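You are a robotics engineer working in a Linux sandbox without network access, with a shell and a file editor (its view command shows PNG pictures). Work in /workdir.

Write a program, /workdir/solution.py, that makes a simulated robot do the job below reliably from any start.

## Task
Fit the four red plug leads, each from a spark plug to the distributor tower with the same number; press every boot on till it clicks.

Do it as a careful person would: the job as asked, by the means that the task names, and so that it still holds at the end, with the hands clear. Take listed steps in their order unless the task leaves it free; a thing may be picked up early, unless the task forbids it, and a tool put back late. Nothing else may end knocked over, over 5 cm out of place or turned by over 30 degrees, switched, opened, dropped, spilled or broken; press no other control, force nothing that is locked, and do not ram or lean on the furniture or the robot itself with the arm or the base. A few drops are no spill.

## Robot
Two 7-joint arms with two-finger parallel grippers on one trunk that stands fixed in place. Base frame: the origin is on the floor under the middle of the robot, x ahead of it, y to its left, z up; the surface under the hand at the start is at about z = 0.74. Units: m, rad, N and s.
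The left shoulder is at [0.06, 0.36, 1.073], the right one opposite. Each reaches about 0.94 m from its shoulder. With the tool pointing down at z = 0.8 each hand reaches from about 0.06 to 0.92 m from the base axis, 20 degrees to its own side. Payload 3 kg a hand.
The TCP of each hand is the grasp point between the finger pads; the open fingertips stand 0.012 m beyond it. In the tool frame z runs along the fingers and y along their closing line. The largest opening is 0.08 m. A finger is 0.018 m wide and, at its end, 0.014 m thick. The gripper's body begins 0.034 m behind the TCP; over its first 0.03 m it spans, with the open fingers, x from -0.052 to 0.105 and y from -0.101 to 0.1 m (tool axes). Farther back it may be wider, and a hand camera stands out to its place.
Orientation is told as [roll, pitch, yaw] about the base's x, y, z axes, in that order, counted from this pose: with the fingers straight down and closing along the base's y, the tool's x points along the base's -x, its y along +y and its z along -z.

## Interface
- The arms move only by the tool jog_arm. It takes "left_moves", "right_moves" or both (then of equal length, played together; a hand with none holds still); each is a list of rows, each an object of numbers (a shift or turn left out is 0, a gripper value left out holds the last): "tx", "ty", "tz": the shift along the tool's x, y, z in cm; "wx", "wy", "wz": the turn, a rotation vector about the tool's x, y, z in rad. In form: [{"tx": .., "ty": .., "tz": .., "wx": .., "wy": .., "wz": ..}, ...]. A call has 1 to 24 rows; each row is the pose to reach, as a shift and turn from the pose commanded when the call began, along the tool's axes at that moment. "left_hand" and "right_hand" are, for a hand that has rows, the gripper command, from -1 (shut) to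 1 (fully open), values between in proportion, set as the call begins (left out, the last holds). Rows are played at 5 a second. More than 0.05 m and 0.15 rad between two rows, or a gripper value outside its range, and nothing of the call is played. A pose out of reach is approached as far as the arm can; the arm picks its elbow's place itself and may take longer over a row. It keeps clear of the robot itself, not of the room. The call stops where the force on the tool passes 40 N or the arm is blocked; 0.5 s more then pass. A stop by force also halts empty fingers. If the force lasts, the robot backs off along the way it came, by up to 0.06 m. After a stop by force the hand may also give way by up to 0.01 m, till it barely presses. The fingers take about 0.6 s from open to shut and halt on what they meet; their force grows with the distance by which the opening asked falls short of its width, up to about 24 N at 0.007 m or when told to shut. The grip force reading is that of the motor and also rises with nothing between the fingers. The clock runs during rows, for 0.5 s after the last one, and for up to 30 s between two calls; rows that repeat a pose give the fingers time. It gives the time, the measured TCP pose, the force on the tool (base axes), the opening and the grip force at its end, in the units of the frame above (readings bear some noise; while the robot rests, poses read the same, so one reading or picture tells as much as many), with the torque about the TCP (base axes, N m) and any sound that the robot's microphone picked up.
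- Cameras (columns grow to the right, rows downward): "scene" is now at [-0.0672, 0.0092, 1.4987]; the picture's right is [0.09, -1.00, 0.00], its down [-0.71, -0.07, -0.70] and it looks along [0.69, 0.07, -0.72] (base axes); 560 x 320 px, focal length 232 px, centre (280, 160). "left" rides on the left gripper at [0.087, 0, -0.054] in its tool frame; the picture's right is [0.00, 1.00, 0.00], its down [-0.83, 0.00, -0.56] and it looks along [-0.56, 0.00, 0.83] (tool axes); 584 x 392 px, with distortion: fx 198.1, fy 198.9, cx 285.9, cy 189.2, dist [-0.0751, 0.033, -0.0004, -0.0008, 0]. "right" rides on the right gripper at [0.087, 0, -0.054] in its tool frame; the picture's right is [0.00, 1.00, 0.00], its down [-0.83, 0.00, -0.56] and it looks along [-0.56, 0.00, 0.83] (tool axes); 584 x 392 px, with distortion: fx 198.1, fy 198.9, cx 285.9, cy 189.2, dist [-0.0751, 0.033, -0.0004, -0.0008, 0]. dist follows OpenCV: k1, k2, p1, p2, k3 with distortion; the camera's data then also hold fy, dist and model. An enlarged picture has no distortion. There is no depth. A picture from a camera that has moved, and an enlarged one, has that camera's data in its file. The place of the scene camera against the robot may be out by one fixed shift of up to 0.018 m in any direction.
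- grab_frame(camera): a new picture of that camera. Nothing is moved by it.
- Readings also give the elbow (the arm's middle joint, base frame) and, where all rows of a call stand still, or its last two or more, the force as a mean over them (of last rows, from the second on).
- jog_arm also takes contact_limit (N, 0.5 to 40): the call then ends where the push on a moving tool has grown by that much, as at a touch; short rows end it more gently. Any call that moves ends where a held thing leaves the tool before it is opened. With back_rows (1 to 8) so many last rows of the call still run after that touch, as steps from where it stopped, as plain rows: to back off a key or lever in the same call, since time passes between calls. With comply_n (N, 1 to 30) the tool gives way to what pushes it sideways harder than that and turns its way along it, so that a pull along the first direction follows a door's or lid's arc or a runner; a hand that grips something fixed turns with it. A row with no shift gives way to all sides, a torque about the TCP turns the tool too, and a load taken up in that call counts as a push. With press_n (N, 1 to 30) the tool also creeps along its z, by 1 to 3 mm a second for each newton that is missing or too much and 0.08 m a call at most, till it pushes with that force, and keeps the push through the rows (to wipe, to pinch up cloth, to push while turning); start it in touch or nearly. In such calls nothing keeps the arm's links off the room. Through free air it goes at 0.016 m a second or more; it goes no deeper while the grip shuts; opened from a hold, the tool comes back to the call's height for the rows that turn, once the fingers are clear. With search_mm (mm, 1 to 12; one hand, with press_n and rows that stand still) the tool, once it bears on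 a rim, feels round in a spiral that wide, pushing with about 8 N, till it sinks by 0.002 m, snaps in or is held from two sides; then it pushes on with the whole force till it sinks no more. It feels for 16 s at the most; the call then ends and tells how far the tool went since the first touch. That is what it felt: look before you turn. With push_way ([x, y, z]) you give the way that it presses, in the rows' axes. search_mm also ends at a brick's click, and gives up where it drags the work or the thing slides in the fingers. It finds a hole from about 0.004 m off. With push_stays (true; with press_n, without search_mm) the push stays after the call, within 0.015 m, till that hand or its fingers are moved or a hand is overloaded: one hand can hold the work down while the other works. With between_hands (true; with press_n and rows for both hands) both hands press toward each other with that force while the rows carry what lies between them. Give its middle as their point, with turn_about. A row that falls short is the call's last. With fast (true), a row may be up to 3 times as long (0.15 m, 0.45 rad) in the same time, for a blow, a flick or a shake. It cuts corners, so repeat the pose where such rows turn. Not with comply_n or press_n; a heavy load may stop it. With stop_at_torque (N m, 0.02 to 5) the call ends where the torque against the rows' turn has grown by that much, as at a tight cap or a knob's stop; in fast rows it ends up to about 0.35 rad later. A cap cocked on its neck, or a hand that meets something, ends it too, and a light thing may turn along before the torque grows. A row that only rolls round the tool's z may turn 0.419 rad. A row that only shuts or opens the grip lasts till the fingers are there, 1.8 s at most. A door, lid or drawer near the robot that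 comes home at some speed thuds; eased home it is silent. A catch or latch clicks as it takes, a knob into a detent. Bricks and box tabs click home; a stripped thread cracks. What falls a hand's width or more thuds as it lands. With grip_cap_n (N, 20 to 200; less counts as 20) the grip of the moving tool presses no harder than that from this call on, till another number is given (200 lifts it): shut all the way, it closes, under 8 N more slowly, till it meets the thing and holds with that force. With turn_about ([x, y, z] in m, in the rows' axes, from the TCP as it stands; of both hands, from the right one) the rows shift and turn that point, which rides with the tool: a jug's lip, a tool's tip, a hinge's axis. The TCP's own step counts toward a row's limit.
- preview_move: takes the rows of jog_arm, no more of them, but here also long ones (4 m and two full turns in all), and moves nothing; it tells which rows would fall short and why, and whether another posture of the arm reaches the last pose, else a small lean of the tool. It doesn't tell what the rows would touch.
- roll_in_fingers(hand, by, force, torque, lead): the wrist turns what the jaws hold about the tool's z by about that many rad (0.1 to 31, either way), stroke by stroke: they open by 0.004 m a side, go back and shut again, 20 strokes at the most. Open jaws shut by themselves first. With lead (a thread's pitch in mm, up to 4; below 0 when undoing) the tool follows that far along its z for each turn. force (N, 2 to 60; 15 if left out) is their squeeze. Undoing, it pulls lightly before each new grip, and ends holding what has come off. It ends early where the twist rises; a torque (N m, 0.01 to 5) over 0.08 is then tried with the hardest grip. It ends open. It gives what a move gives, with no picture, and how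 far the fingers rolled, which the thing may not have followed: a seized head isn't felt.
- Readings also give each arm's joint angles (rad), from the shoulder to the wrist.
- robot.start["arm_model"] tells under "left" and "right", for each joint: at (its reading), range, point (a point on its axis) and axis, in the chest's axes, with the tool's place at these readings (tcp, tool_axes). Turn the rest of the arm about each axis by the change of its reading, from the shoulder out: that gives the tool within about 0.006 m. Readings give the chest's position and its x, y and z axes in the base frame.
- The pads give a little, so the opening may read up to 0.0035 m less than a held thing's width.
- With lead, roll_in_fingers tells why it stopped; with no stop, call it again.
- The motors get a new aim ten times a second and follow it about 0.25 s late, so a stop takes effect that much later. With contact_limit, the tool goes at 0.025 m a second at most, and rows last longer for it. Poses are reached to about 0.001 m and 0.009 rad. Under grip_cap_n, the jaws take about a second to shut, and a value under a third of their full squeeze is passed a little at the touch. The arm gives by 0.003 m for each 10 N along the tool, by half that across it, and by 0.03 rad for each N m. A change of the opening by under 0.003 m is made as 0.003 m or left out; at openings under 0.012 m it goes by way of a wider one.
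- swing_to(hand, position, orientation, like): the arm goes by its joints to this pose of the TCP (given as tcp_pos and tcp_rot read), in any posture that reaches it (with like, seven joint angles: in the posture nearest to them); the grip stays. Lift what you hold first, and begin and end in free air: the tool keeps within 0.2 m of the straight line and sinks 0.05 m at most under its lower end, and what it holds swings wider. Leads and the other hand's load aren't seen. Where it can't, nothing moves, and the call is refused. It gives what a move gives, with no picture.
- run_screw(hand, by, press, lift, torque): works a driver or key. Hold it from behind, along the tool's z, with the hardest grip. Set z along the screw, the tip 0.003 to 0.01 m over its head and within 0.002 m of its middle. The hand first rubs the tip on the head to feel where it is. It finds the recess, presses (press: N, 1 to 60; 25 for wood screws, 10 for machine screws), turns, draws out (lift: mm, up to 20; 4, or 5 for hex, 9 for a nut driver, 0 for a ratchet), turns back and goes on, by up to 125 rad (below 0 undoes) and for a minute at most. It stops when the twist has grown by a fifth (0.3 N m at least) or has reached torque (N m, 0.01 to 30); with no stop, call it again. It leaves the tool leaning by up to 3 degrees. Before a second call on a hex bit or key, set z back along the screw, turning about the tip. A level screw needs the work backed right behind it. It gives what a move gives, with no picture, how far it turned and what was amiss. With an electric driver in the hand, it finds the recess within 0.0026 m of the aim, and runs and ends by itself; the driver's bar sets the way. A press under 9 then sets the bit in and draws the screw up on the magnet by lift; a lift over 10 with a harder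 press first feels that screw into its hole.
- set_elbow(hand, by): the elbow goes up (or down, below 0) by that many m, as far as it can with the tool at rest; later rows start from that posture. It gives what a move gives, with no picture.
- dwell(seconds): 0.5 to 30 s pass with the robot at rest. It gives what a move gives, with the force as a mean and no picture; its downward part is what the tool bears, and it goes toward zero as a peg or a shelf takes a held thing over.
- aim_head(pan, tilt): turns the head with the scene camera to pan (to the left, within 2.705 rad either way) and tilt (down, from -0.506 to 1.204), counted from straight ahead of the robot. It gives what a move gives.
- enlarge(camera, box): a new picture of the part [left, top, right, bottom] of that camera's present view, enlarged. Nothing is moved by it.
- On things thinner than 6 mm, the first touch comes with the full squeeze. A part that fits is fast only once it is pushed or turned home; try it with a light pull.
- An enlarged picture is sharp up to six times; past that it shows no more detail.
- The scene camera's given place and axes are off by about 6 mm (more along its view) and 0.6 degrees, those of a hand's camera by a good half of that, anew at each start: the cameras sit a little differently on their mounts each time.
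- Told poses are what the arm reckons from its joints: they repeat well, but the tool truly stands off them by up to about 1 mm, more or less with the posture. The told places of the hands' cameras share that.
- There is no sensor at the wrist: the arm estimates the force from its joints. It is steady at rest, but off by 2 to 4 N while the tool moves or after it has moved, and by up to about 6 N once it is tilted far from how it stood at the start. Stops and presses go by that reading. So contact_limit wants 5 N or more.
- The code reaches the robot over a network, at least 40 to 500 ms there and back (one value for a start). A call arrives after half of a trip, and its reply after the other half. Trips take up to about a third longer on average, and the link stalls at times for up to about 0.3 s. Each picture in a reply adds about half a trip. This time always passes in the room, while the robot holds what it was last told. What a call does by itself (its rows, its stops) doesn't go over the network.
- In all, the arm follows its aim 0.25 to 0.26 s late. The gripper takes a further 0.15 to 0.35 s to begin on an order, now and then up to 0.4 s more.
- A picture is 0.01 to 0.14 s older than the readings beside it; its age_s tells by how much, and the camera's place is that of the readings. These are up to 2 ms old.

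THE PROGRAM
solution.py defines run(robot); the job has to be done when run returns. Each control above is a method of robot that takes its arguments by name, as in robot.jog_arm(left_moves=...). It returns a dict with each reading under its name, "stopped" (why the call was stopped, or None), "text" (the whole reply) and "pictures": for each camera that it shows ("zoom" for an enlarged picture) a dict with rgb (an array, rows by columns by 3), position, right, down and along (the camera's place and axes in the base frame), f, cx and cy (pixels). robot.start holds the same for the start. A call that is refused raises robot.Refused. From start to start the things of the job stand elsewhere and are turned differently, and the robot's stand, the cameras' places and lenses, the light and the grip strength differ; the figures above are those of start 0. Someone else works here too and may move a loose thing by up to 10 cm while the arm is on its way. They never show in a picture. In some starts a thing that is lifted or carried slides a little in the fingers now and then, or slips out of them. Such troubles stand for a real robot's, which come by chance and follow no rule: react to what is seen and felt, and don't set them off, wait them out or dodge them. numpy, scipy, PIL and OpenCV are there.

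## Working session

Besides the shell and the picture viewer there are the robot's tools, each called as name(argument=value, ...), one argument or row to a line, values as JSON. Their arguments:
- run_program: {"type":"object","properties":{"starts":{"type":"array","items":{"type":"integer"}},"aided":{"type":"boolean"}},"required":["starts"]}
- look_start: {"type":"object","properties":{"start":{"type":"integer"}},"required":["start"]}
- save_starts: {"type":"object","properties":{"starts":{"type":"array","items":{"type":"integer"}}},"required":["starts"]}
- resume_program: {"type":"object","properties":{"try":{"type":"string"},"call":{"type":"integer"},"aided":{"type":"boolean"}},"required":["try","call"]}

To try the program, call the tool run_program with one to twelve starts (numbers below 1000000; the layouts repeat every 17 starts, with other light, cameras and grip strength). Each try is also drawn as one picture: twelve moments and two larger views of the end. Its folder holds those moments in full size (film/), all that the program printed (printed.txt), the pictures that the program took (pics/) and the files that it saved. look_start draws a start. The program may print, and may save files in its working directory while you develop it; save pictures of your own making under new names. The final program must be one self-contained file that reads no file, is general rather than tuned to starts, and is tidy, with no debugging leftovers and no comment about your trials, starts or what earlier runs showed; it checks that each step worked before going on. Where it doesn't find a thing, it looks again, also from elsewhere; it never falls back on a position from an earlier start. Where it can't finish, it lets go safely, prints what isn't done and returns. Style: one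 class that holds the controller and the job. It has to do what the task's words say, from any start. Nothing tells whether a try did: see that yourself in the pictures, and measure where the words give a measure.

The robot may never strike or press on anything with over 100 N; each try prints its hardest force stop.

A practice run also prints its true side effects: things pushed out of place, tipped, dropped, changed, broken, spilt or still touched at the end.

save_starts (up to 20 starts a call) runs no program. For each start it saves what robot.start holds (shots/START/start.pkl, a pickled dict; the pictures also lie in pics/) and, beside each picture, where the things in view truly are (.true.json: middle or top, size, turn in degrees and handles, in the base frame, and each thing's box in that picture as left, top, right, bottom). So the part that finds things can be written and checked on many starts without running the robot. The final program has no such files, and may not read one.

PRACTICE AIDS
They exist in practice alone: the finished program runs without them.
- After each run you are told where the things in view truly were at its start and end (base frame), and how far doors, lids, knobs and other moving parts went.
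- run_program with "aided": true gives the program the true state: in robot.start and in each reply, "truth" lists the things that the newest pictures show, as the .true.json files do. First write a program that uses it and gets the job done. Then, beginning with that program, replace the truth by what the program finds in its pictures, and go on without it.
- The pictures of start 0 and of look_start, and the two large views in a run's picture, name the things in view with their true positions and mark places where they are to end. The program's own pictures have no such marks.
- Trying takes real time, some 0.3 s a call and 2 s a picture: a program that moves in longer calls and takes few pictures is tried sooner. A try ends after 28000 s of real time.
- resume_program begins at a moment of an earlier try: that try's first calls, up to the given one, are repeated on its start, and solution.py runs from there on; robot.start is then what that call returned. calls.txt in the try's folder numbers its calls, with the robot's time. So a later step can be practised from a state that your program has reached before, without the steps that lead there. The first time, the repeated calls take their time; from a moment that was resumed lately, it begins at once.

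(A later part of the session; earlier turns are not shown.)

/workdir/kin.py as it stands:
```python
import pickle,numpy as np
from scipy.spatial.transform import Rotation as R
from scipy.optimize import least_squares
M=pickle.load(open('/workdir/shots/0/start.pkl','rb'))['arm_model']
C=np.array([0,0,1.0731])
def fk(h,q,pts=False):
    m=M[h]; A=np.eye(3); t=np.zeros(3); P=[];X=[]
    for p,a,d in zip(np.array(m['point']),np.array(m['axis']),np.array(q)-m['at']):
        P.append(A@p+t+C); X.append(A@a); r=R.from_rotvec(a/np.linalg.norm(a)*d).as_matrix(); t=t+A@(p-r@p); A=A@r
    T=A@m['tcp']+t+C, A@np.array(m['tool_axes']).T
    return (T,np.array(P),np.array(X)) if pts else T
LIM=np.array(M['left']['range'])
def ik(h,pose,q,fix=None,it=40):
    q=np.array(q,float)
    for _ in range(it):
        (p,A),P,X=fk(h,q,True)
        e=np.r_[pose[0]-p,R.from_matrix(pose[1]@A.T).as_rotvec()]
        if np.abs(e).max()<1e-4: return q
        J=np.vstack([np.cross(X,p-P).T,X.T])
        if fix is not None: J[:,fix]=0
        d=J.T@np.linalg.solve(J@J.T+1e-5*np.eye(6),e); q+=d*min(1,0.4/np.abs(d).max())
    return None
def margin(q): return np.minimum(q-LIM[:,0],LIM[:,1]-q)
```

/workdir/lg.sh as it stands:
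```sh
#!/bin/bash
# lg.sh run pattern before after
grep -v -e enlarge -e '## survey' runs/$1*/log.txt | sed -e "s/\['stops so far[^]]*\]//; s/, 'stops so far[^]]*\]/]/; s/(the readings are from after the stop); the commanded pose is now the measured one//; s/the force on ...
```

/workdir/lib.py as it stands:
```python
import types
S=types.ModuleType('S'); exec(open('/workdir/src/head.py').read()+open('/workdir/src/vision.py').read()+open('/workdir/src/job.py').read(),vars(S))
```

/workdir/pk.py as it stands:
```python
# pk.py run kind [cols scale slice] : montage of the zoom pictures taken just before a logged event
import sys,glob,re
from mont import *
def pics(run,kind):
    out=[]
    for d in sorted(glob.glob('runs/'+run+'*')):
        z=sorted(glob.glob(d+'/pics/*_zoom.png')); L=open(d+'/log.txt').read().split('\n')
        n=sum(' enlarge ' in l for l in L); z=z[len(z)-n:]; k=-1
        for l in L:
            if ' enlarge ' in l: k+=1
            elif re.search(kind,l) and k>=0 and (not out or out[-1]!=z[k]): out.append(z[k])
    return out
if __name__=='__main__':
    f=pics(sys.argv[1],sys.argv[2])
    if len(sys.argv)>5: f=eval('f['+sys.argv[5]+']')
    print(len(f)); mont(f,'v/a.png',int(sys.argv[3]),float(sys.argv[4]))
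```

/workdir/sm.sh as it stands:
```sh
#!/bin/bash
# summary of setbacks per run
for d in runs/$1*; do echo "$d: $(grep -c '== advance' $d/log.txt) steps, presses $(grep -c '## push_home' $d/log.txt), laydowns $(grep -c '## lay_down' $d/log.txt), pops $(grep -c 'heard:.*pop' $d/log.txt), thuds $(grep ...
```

run_program(
  starts=[101,102,103,104,105,106],
)

```text
start 101: the program ran to its end; ended at 413 s after 235 calls; force stops 0; side effects: none; picture: runs/018_start101/film.png
truly, at the start (base frame, m): plug lead middle [0.491, -0.034, 0.745]; lead boot middle [0.495, 0.153, 0.749], turned -1.0 degrees; lead boot middle [0.486, -0.221, 0.749], turned 178.0 degrees; plug lead middle [0.544, -0.06, 0.745]; lead boot middle [0.559, 0.127, 0.749], turned -4.0 degrees; lead boot middle [0.529, -0.246, 0.749], turned 175.0 degrees; plug lead middle [0.59, 0.007, 0.745]; lead boot middle [0.573, 0.193, 0.749], turned 6.0 degrees; lead boot middle [0.606, -0.179, 0.749], turned -176.0 degrees; plug lead middle [0.641, -0.025, 0.745]; lead boot middle [0.633, 0.162, 0.749], turned 3.0 degrees; lead boot middle [0.649, -0.212, 0.749], turned -178.0 degrees; red tape gun middle [0.652, 0.374, 0.769], turned 10.0 degrees; sold label middle [0.858, 0.31, 0.815], turned -90.0 degrees; caliper pad middle [0.617, -0.545, 0.78], turned -90.0 degrees
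truly, at the end (base frame, m): plug lead middle [0.773, -0.035, 0.958]; lead boot middle [0.734, 0.004, 0.863], turned -72.0 degrees; lead boot middle [0.813, -0.059, 0.856], turned -119.0 degrees; plug lead middle [0.777, -0.081, 0.957]; lead boot middle [0.734, -0.043, 0.864], turned 26.0 degrees; lead boot middle [0.813, -0.134, 0.856], turned -106.0 degrees; plug lead middle [0.754, -0.017, 0.958]; lead boot middle [0.813, 0.018, 0.857], turned -76.0 degrees; lead boot middle [0.688, -0.044, 0.864], turned -110.0 degrees; plug lead middle [0.761, 0.043, 0.953]; lead boot middle [0.813, 0.094, 0.856], turned -62.0 degrees; lead boot middle [0.688, 0.003, 0.863], turned 159.0 degrees; red tape gun middle [0.652, 0.374, 0.769], turned 10.0 degrees; sold label middle [0.858, 0.31, 0.815], turned -90.0 degrees; caliper pad middle [0.665, -0.545, 0.78], turned -90.0 degrees; caliper pad middle [0.617, -0.545, 0.78], turned -90.0 degrees
truly, parts that move: shipping carton right wall turns from 90 (shut) to 0 (open) degrees: 2 at the start, 2 to 2 on the way, 2 at the end
Setback: the free boot of the lead does not stand as it should.
Setback: the free boot of the lead does not stand as it should.
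All four leads are fitted.

start 102: the program ran to its end; ended at 570 s after 291 calls; force stops 0; side effects: none; picture: runs/018_start102/film.png
truly, at the start (base frame, m): plug lead middle [0.461, 0.014, 0.745]; lead boot middle [0.436, 0.199, 0.749], turned 8.0 degrees; lead boot middle [0.486, -0.172, 0.749], turned -173.0 degrees; plug lead middle [0.619, 0.106, 0.745]; lead boot middle [0.62, 0.293, 0.749], turned 2.0 degrees; lead boot middle [0.619, -0.081, 0.749], turned 179.0 degrees; plug lead middle [0.547, 0.013, 0.745]; lead boot middle [0.549, 0.2, 0.749], turned 0.0 degrees; lead boot middle [0.544, -0.174, 0.749], turned 178.0 degrees; plug lead middle [0.637, 0.014, 0.749]; lead boot middle [0.633, 0.201, 0.75], turned -169.0 degrees; lead boot middle [0.642, -0.174, 0.749], turned 1.0 degrees; red tape gun middle [0.602, 0.424, 0.769], turned 10.0 degrees; sold label middle [0.808, 0.36, 0.815], turned -90.0 degrees
truly, at the end (base frame, m): plug lead middle [0.724, 0.017, 0.959]; lead boot middle [0.684, 0.054, 0.864], turned -77.0 degrees; lead boot middle [0.763, -0.008, 0.856], turned -114.0 degrees; plug lead middle [0.704, 0.04, 0.957]; lead boot middle [0.763, 0.069, 0.856], turned -84.0 degrees; lead boot middle [0.638, 0.007, 0.863], turned -104.0 degrees; plug lead middle [0.727, -0.03, 0.957]; lead boot middle [0.684, 0.007, 0.863], turned 14.0 degrees; lead boot middle [0.763, -0.084, 0.856], turned -100.0 degrees; plug lead middle [0.712, 0.09, 0.953]; lead boot middle [0.763, 0.144, 0.856], turned -66.0 degrees; lead boot middle [0.638, 0.053, 0.863], turned 150.0 degrees; red tape gun middle [0.602, 0.424, 0.769], turned 10.0 degrees; sold label middle [0.808, 0.36, 0.815], turned -90.0 degrees;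 caliper pad middle [0.615, -0.495, 0.78], turned -90.0 degrees; caliper pad middle [0.567, -0.495, 0.78], turned -90.0 degrees
truly, parts that move: shipping carton right wall turns from 90 (shut) to 0 (open) degrees: 2 at the start, 2 to 2 on the way, 2 at the end; shipping carton right top flap turns from 90 (shut) to 0 (open) degrees: -0 at the start, -0 to -0 on the way, -0 at the end
Setback: the free boot of the lead does not stand as it should.
Setback: the free boot of the lead does not stand as it should.
Setback: the free boot of the lead does not stand as it should.
Setback: a post is out of reach.
All four leads are fitted.

start 103: the program ran to its end; ended at 485 s after 251 calls; force stops 0; side effects: none; picture: runs/018_start103/film.png
truly, at the start (base frame, m): plug lead middle [0.501, -0.019, 0.745]; lead boot middle [0.52, 0.167, 0.749], turned -5.0 degrees; lead boot middle [0.482, -0.205, 0.749], turned 173.0 degrees; plug lead middle [0.614, 0.057, 0.745]; lead boot middle [0.643, 0.241, 0.749], turned -5.0 degrees; lead boot middle [0.582, -0.128, 0.749], turned 171.0 degrees; plug lead middle [0.603, -0.04, 0.748]; lead boot middle [0.573, 0.144, 0.749], turned 12.0 degrees; lead boot middle [0.602, -0.226, 0.749], turned 177.0 degrees; plug lead middle [0.667, 0.037, 0.745]; lead boot middle [0.726, 0.214, 0.749], turned -22.0 degrees; lead boot middle [0.627, -0.145, 0.749], turned 170.0 degrees; red tape gun middle [0.652, 0.374, 0.769], turned 10.0 degrees; sold label middle [0.858, 0.31, 0.815], turned -90.0 degrees; caliper pad middle [0.617, -0.545, 0.78], turned -90.0 degrees; caliper pad middle [0.665, -0.545, 0.78], turned -90.0 degrees
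truly, at the end (base frame, m): plug lead middle [0.77, -0.024, 0.957]; lead boot middle [0.734, 0.004, 0.864], turned -70.0 degrees; lead boot middle [0.813, -0.058, 0.856], turned -113.0 degrees; plug lead middle [0.751, -0.014, 0.958]; lead boot middle [0.813, 0.018, 0.856], turned -87.0 degrees; lead boot middle [0.688, -0.043, 0.863], turned -98.0 degrees; plug lead middle [0.779, -0.084, 0.957]; lead boot middle [0.734, -0.043, 0.863], turned 47.0 degrees; lead boot middle [0.813, -0.135, 0.857], turned -123.0 degrees; plug lead middle [0.759, 0.044, 0.954]; lead boot middle [0.813, 0.094, 0.856], turned -90.0 degrees; lead boot middle [0.688, 0.003, 0.863], turned -176.0 degrees; red tape gun middle [0.652, 0.374, 0.769], turned 10.0 degrees; sold label middle [0.858, 0.31, 0.815], turned -90.0 degrees; caliper pad middle [0.665, -0.545, 0.78], turned -90.0 degrees; caliper pad middle [0.617, -0.545, 0.78], turned -90.0 degrees
truly, parts that move: shipping carton right wall turns from 90 (shut) to 0 (open) degrees: 2 at the start, 2 to 2 on the way, 2 at the end
Setback: the free boot of the lead does not stand as it should.
Setback: the free boot of the lead does not stand as it should.
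Setback: the free boot of the lead does not stand as it should.
Setback: the free boot of the lead does not stand as it should.
All four leads are fitted.

start 104: the program ran to its end; ended at 429 s after 257 calls; force stops 0; side effects: none; picture: runs/018_start104/film.png
truly, at the start (base frame, m): plug lead middle [0.509, 0.017, 0.745]; lead boot middle [0.533, 0.202, 0.749], turned -7.0 degrees; lead boot middle [0.485, -0.169, 0.749], turned 172.0 degrees; plug lead middle [0.56, -0.052, 0.745]; lead boot middle [0.569, 0.135, 0.749], turned -2.0 degrees; lead boot middle [0.551, -0.239, 0.749], turned 176.0 degrees; plug lead middle [0.611, -0.024, 0.745]; lead boot middle [0.611, 0.163, 0.749], turned 0.0 degrees; lead boot middle [0.611, -0.211, 0.749], turned 179.0 degrees; plug lead middle [0.696, 0.024, 0.749]; lead boot middle [0.711, 0.21, 0.75], turned 176.0 degrees; lead boot middle [0.702, -0.163, 0.749], turned 3.0 degrees; red tape gun middle [0.652, 0.374, 0.769], turned 10.0 degrees; sold label middle [0.858, 0.31, 0.815], turned -90.0 degrees
truly, at the end (base frame, m): plug lead middle [0.776, -0.027, 0.959]; lead boot middle [0.734, 0.003, 0.863], turned -67.0 degrees; lead boot middle [0.813, -0.058, 0.856], turned -116.0 degrees; plug lead middle [0.778, -0.082, 0.957]; lead boot middle [0.734, -0.043, 0.864], turned 19.0 degrees; lead boot middle [0.813, -0.134, 0.856], turned -103.0 degrees; plug lead middle [0.753, -0.005, 0.956]; lead boot middle [0.813, 0.019, 0.856], turned -59.0 degrees; lead boot middle [0.688, -0.043, 0.863], turned -110.0 degrees; plug lead middle [0.752, 0.047, 0.955]; lead boot middle [0.813, 0.095, 0.856], turned 167.0 degrees; lead boot middle [0.688, 0.003, 0.863], turned -79.0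 degrees; red tape gun middle [0.652, 0.374, 0.769], turned 10.0 degrees; sold label middle [0.858, 0.31, 0.815], turned -90.0 degrees; caliper pad middle [0.665, -0.545, 0.78], turned -90.0 degrees; caliper pad middle [0.617, -0.545, 0.78], turned -90.0 degrees
truly, parts that move: shipping carton right wall turns from 90 (shut) to 0 (open) degrees: 2 at the start, 2 to 2 on the way, 2 at the end; shipping carton right top flap turns from 90 (shut) to 0 (open) degrees: -0 at the start, -0 to -0 on the way, -0 at the end
Setback: the free boot of the lead does not stand as it should.
Setback: the free boot of the lead does not stand as it should.
Setback: the free boot of the lead does not stand as it should.
Setback: the free boot of the lead does not stand as it should.
Setback: the free boot of the lead does not stand as it should.
All four leads are fitted.

start 105: the program ran to its end; ended at 505 s after 296 calls; force stops 0; side effects: none; picture: runs/018_start105/film.png
truly, at the start (base frame, m): plug lead middle [0.459, -0.035, 0.745]; lead boot middle [0.435, 0.15, 0.749], turned 8.0 degrees; lead boot middle [0.482, -0.221, 0.749], turned -174.0 degrees; plug lead middle [0.515, -0.057, 0.745]; lead boot middle [0.508, 0.13, 0.749], turned 2.0 degrees; lead boot middle [0.521, -0.244, 0.749], turned -179.0 degrees; plug lead middle [0.561, -0.074, 0.745]; lead boot middle [0.561, 0.113, 0.749], turned 0.0 degrees; lead boot middle [0.561, -0.261, 0.749], turned 179.0 degrees; plug lead middle [0.616, -0.047, 0.745]; lead boot middle [0.619, 0.14, 0.749], turned -1.0 degrees; lead boot middle [0.612, -0.234, 0.749], turned 178.0 degrees; red tape gun middle [0.602, 0.324, 0.769], turned 10.0 degrees; sold label middle [0.808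, 0.26, 0.815], turned -90.0 degrees; caliper pad middle [0.567, -0.595, 0.78], turned -90.0 degrees; caliper pad middle [0.615, -0.595, 0.78], turned -90.0 degrees
truly, at the end (base frame, m): plug lead middle [0.725, -0.081, 0.959]; lead boot middle [0.684, -0.047, 0.863], turned -70.0 degrees; lead boot middle [0.763, -0.108, 0.856], turned -131.0 degrees; plug lead middle [0.732, -0.13, 0.956]; lead boot middle [0.684, -0.093, 0.863], turned 1.0 degrees; lead boot middle [0.763, -0.184, 0.856], turned -99.0 degrees; plug lead middle [0.704, -0.058, 0.956]; lead boot middle [0.763, -0.032, 0.856], turned -69.0 degrees; lead boot middle [0.638, -0.093, 0.863], turned -115.0 degrees; plug lead middle [0.712, -0.008, 0.954]; lead boot middle [0.763, 0.045, 0.857], turned -60.0 degrees; lead boot middle [0.638, -0.047, 0.864], turned 152.0 degrees; red tape gun middle [0.602, 0.324, 0.769], turned 10.0 degrees; sold label middle [0.808, 0.26, 0.815], turned -90.0 degrees; caliper pad middle [0.615, -0.595, 0.78], turned -90.0 degrees; caliper pad middle [0.567, -0.595, 0.78], turned -90.0 degrees
truly, parts that move: shipping carton right wall turns from 90 (shut) to 0 (open) degrees: 2 at the start, 2 to 2 on the way, 2 at the end; shipping carton right top flap turns from 90 (shut) to 0 (open) degrees: -0 at the start, -0 to -0 on the way, -0 at the end
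Setback: the free boot of the lead does not stand as it should.
Setback: a post is out of reach.
Setback: the free boot of the lead does not stand as it should.
Setback: a post is out of reach.
All four leads are fitted.

start 106: the program ran to its end; ended at 504 s after 258 calls; force stops 0; side effects: none; picture: runs/018_start106/film.png
truly, at the start (base frame, m): plug lead middle [0.516, -0.112, 0.745]; lead boot middle [0.524, 0.075, 0.749], turned -2.0 degrees; lead boot middle [0.507, -0.299, 0.749], turned 177.0 degrees; plug lead middle [0.587, -0.05, 0.745]; lead boot middle [0.598, 0.137, 0.749], turned -3.0 degrees; lead boot middle [0.575, -0.237, 0.749], turned 176.0 degrees; plug lead middle [0.695, -0.067, 0.749]; lead boot middle [0.705, 0.119, 0.75], turned 178.0 degrees; lead boot middle [0.698, -0.254, 0.749], turned 1.0 degrees; plug lead middle [0.647, -0.129, 0.745]; lead boot middle [0.657, 0.058, 0.749], turned -3.0 degrees; lead boot middle [0.636, -0.316, 0.749], turned 176.0 degrees; sold label middle [0.858, 0.21, 0.815], turned -90.0 degrees; red tape gun middle [0.652, 0.274, 0.769], turned 10.0 degrees; label feeder middle [0.884, 0.21, 0.777], turned -90.0 degrees; caliper pad middle [0.617, -0.645, 0.78], turned -90.0 degrees
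truly, at the end (base frame, m): plug lead middle [0.772, -0.116, 0.956]; lead boot middle [0.734, -0.096, 0.863], turned -70.0 degrees; lead boot middle [0.813, -0.158, 0.856], turned -117.0 degrees; plug lead middle [0.781, -0.183, 0.957]; lead boot middle [0.734, -0.143, 0.863], turned 8.0 degrees; lead boot middle [0.813, -0.234, 0.856], turned -107.0 degrees; plug lead middle [0.75, -0.053, 0.955]; lead boot middle [0.813, -0.006, 0.856], turned 171.0 degrees; lead boot middle [0.688, -0.097, 0.863], turned -86.0 degrees; plug lead middle [0.756, -0.114, 0.958]; lead boot middle [0.813, -0.082, 0.856], turned -71.0 degrees; lead boot middle [0.688, -0.143, 0.864], turned -127.0 degrees; red tape gun middle [0.652, 0.274, 0.769], turned 10.0 degrees; sold label middle [0.858, 0.21, 0.815], turned -90.0 degrees; caliper pad middle [0.665, -0.645, 0.78], turned -90.0 degrees; caliper pad middle [0.617, -0.645, 0.78], turned -90.0 degrees
truly, parts that move: shipping carton right wall turns from 90 (shut) to 0 (open) degrees: 2 at the start, 2 to 2 on the way, 2 at the end; shipping carton right top flap turns from 90 (shut) to 0 (open) degrees: -0 at the start, -0 to -0 on the way, -0 at the end
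Setback: the free boot of the lead does not stand as it should.
Setback: the free boot of the lead does not stand as it should.
All four leads are fitted.
```

```bash
cd /workdir && ./sm.sh 018
```

```text
runs/018_start101: 16 steps, presses 8, laydowns 1, pops 0, thuds 0, minlean 40.0
  !! take_far_boot RuntimeError('the free boot of the lead does not stand as it should')
  !! take_far_boot RuntimeError('the free boot of the lead does not stand as it should')
runs/018_start102: 22 steps, presses 8, laydowns 3, pops 0, thuds 0, minlean 42.9
  !! take_far_boot RuntimeError('the free boot of the lead does not stand as it should')
  !! take_far_boot RuntimeError('the free boot of the lead does not stand as it should')
  !! take_far_boot RuntimeError('the free boot of the lead does not stand as it should')
  !! fit_lead RuntimeError('a post is out of reach')
runs/018_start103: 18 steps, presses 8, laydowns 1, pops 0, thuds 0, minlean 39.6
  !! take_far_boot RuntimeError('the free boot of the lead does not stand as it should')
  !! take_far_boot RuntimeError('the free boot of the lead does not stand as it should')
  !! take_far_boot RuntimeError('the free boot of the lead does not stand as it should')
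  !! take_far_boot RuntimeError('the free boot of the lead does not stand as it should')
runs/018_start104: 19 steps, presses 8, laydowns 1, pops 0, thuds 0, minlean 38.7
  !! take_far_boot RuntimeError('the free boot of the lead does not stand as it should')
  !! take_far_boot RuntimeError('the free boot of the lead does not stand as it should')
  !! take_far_boot RuntimeError('the free boot of the lead does not stand as it should')
  !! take_far_boot RuntimeError('the free boot of the lead does not stand as it should')
  !! take_far_boot RuntimeError('the free boot of the lead does not stand as it should')
runs/018_start105: 22 steps, presses 8, laydowns 3, pops 0, thuds 0, minlean 32.5
  !! take_far_boot RuntimeError('the free boot of the lead does not stand as it should')
  !! fit_lead RuntimeError('a post is out of reach')
  !! take_far_boot RuntimeError('the free boot of the lead does not stand as it should')
  !! fit_lead RuntimeError('a post is out of reach')
runs/018_start106: 18 steps, presses 8, laydowns 2, pops 0, thuds 0, minlean 35.0
  !! take_far_boot RuntimeError('the free boot of the lead does not stand as it should')
  !! take_far_boot RuntimeError('the free boot of the lead does not stand as it should')
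```

```bash
cd /workdir && cp -r src src_018
python3 pk.py 018 '!! find_slanted' 5 0.5; ./lg.sh 018_start10[25] '!! choose_azimuth' 13 0 210 | sed -E 's/\] F \[[^]]*\] w [0-9.]*/]/; s/^[^ ]*log.txt.//; s/\(1 is at the shoulder\)//' | grep -v measure_hold | awk '!/preview/ || ++n%4==1'
```

```text
18
107 preview_move every row is in reach
  ## choose_azimuth [right 3] -> -100  cpu 0.1
108 L 224.3 0 [0.5096, 0.1469, 0.9484] [0.005, -0.787, -1.402] q [-1.4, -1.5, 1.4, 2.5, 2.1, 2.0, -2.0]  
112 preview_move left hand would fall short: row 1, 2 (row 1: the arm would meet the other arm; short by 0.039 m and 0.349 rad; no clear posture reaches the last pose from here; it doe
116 preview_move left hand would fall short: row 2 (row 2: the arm would meet the other arm; short by 0.041 m and 0.0 rad; another posture of the arm reaches the last pose)
  !! choose_azimuth RuntimeError('a post is out of reach')
--
  ## choose_azimuth [right 3] -> -100  cpu 0.1
95 L 174.0 0 [0.511, 0.0476, 0.9491] [0.004, -0.79, -1.407] q [-1.2, -1.5, 1.5, 2.4, 2.2, 1.8, -1.8]  
98 preview_move left hand would fall short: row 1, 2 (row 1: the arm would meet the other arm; short by 0.039 m and 0.349 rad; no clear posture reaches the last pose from here; it does
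102 preview_move left hand would fall short: row 1 (row 1: the arm would meet the other arm; short by 0.016 m and 0.122 rad; another posture of the arm reaches the last pose)
  !! choose_azimuth RuntimeError('a post is out of reach')
--
  ## choose_azimuth [left 0] -> 100  cpu 0.1
243 R 424.9 0 [0.5109, -0.1864, 0.9491] [0.0, -0.785, 1.396] q [-1.4, -0.9, 1.5, 2.5, 1.7, 1.5, -2.3]  ['right hand out of reach, approached as far as the 
245 preview_move right hand would fall short: row 1, 2 (row 1: the arm would meet the other arm; short by 0.015 m and 0.14 rad; another posture of the arm reaches the last pose)
249 preview_move right hand would fall short: row 2 (row 2: the arm would meet the other arm; short by 0.082 m and 0.0 rad; another posture of the arm reaches the last pose)
  !! choose_azimuth RuntimeError('a post is out of reach')
```

View /workdir/v/a.png

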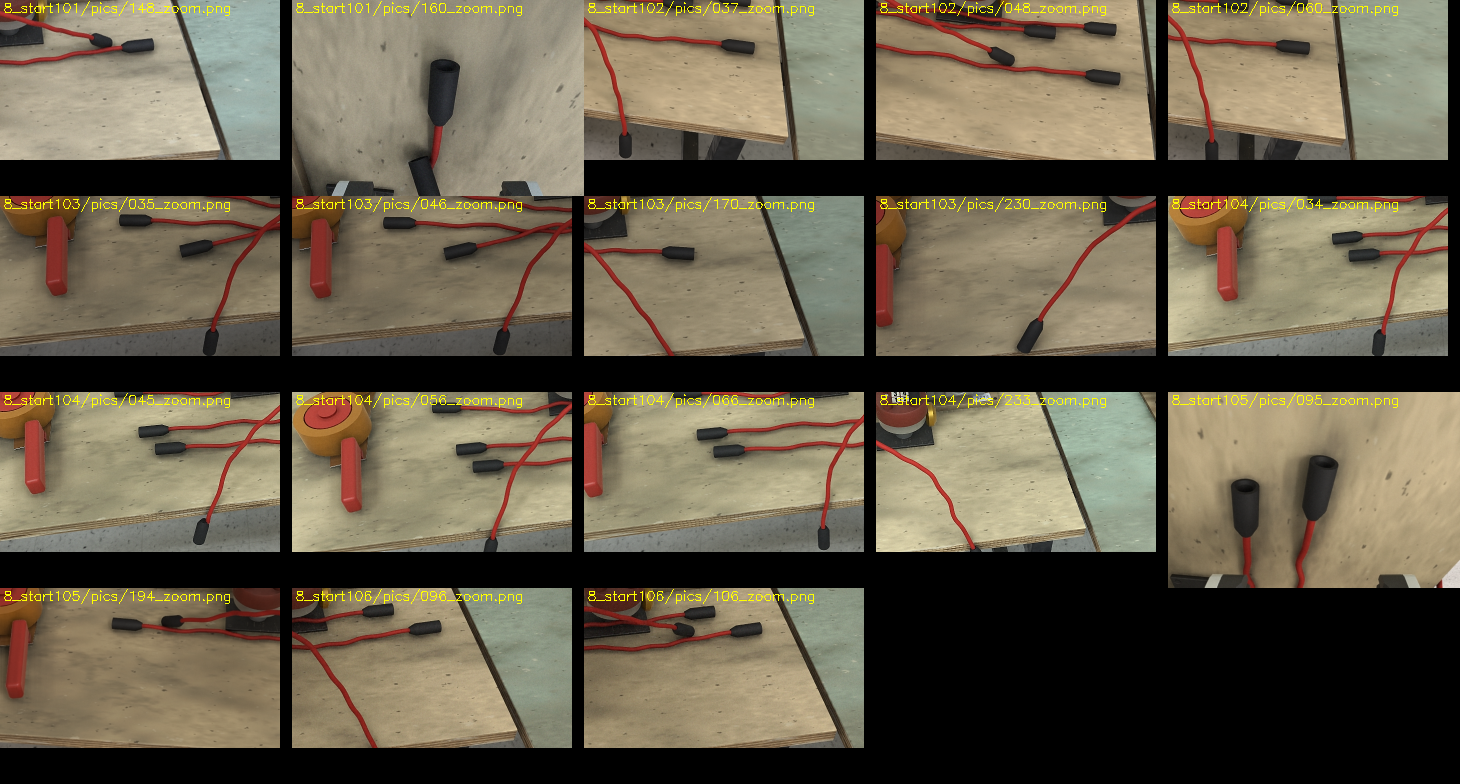

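```bash
cd /workdir && wc -l src/*.py && cat src/head.py && cat build.py
```

```text
   61 src/dev.py
   61 src/head.py
  550 src/job.py
  383 src/vision.py
 1055 total
"""Fits four plug leads, each between a spark plug and the distributor tower with its number."""

from types import SimpleNamespace as Item

import cv2
import numpy as np
from scipy.optimize import linear_sum_assignment
from scipy.spatial.transform import Rotation

UP = np.array([0.0, 0.0, 1.0])
HANDS = {"left": 1, "right": -1}                # the side of each hand along the base's y
OTHER = {"left": "right", "right": "left"}
TOOL_DOWN = np.diag([-1.0, 1.0, -1.0])          # the tool's axes at orientation [0, 0, 0]
ELBOW_OUT = [-0.8, 0.4, 0.9, 2.1, 0.0, 0.9, -1.3]  # a posture of either arm with its elbow to its own side
BENCH = 0.74
ARM_STIFFNESS = 2800                            # N/m
STEPS_PER_LEAD = 20

# A lead. A boot's profile lists (distance from its mouth, radius); its spans are the stretches in sight.
BOOT_RADIUS, BOOT_LENGTH, CORD_RADIUS = 0.0095, 0.048, 0.0035
BOOT = Item(profile=np.array([[0, BOOT_RADIUS], [0.038, BOOT_RADIUS], [BOOT_LENGTH, 0.0055]]),
            spans=[(0.001, 0.037), (0.04, 0.047)])
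HELD_BOOT = Item(**{**vars(BOOT), "spans": [(0.001, 0.012), (0.04, 0.047)]})
GRIP_STATION = 0.025                            # the fingers hold a boot this far behind its mouth
LEAN = 45                                       # and lean this many degrees toward its cord
RELEASE = 0.027                                 # the opening at which they leave it
# Where the held boot goes (beside, above, m a row) to stand the free one on a spot. The slow
# stretch lets the free boot graze the bench, which stills its swinging; then the cord stays taut.
LANDING = ((0.155, 0.265, 0.025), (0.16, 0.245, 0.01), (0.17, 0.205, 0.002), (0.242, 0.175, 0.012), (0.322, 0.125, 0.015))

# The engine, from the middle of the labels on the distributor cap; x points toward the plugs.
CAP_HEIGHT = 0.0935
CAP_TOP = BENCH + CAP_HEIGHT
CAP_LABEL, PLUG_LABEL = 0.0132, 0.022
CORNERS = np.array([[1, 1], [1, -1], [-1, 1], [-1, -1]])
CAP_CELLS = 0.0075 * CORNERS
TOWERS = np.column_stack([0.023 * CORNERS, np.full(4, 0.0264)])
PLUGS = np.array([[0.102, y, 0.0192] for y in (0.114, 0.038, -0.038, -0.114)])
POSTS = np.vstack([PLUGS, TOWERS])
LABEL_CONTRAST = 0.12
PLUG_LABELS = PLUGS + [-0.008, 0.024, -0.0367]
SEAT_DEPTH = 0.02                               # a seated boot's mouth lies this far under the tip

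# The numbers 1 to 4 as 9 rows of 6 ink shades.
GLYPHS = ("003850 049950 014950 003950 003950 003950 003950 003950 002950",
          "069960 397794 593395 131494 001880 007820 069200 299542 499994",
          "069860 397793 241494 002891 002891 120494 592394 496793 169950",
          "007991 029992 058792 085592 192592 491692 697995 355895 000581")

# The gripper without its fingers, as boxes (least and greatest corner) in the tool's frame.
HAND_BOXES = np.array([[[-0.02, -0.103, -0.05], [0.022, 0.103, -0.035]],
                       [[-0.022, -0.103, -0.104], [0.032, 0.103, -0.05]],
                       [[-0.052, -0.017, -0.085], [-0.02, 0.017, -0.047]],
                       [[0.072, -0.013, -0.083], [0.105, 0.013, -0.05]],
                       [[0.028, -0.008, -0.1], [0.08, 0.008, -0.07]],
                       [[-0.055, -0.055, -0.3], [0.055, 0.055, -0.104]]])
FINGER_BOXES = np.array([[[-0.009, 0, -0.004], [0.009, 0.014, 0.012]],
                         [[-0.01, 0, -0.02], [0.01, 0.02, -0.004]],
                         [[-0.011, 0, -0.035], [0.011, 0.026, -0.02]]])


# usage: build.py final | build.py dev [stop_after] [state.pkl|-] [experiment.py]
import sys
s=open('src/head.py').read().rstrip('\n')+'\n\n\n'+open('src/vision.py').read().rstrip('\n')+'\n'+open('src/job.py').read()
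if sys.argv[1]!='final':
    s+=f"\nSTOP_AFTER={int(sys.argv[2]) if len(sys.argv)>2 else 0}\nRESUME={open(sys.argv[3],'rb').read() if len(sys.argv)>3 and sys.argv[3]!='-' else None!r}\n"+open('src/dev.py').read()
    if len(sys.argv)>4: s+=open(sys.argv[4]).read()
open('solution.py','w').write(s); compile(s,'solution.py','exec')
```

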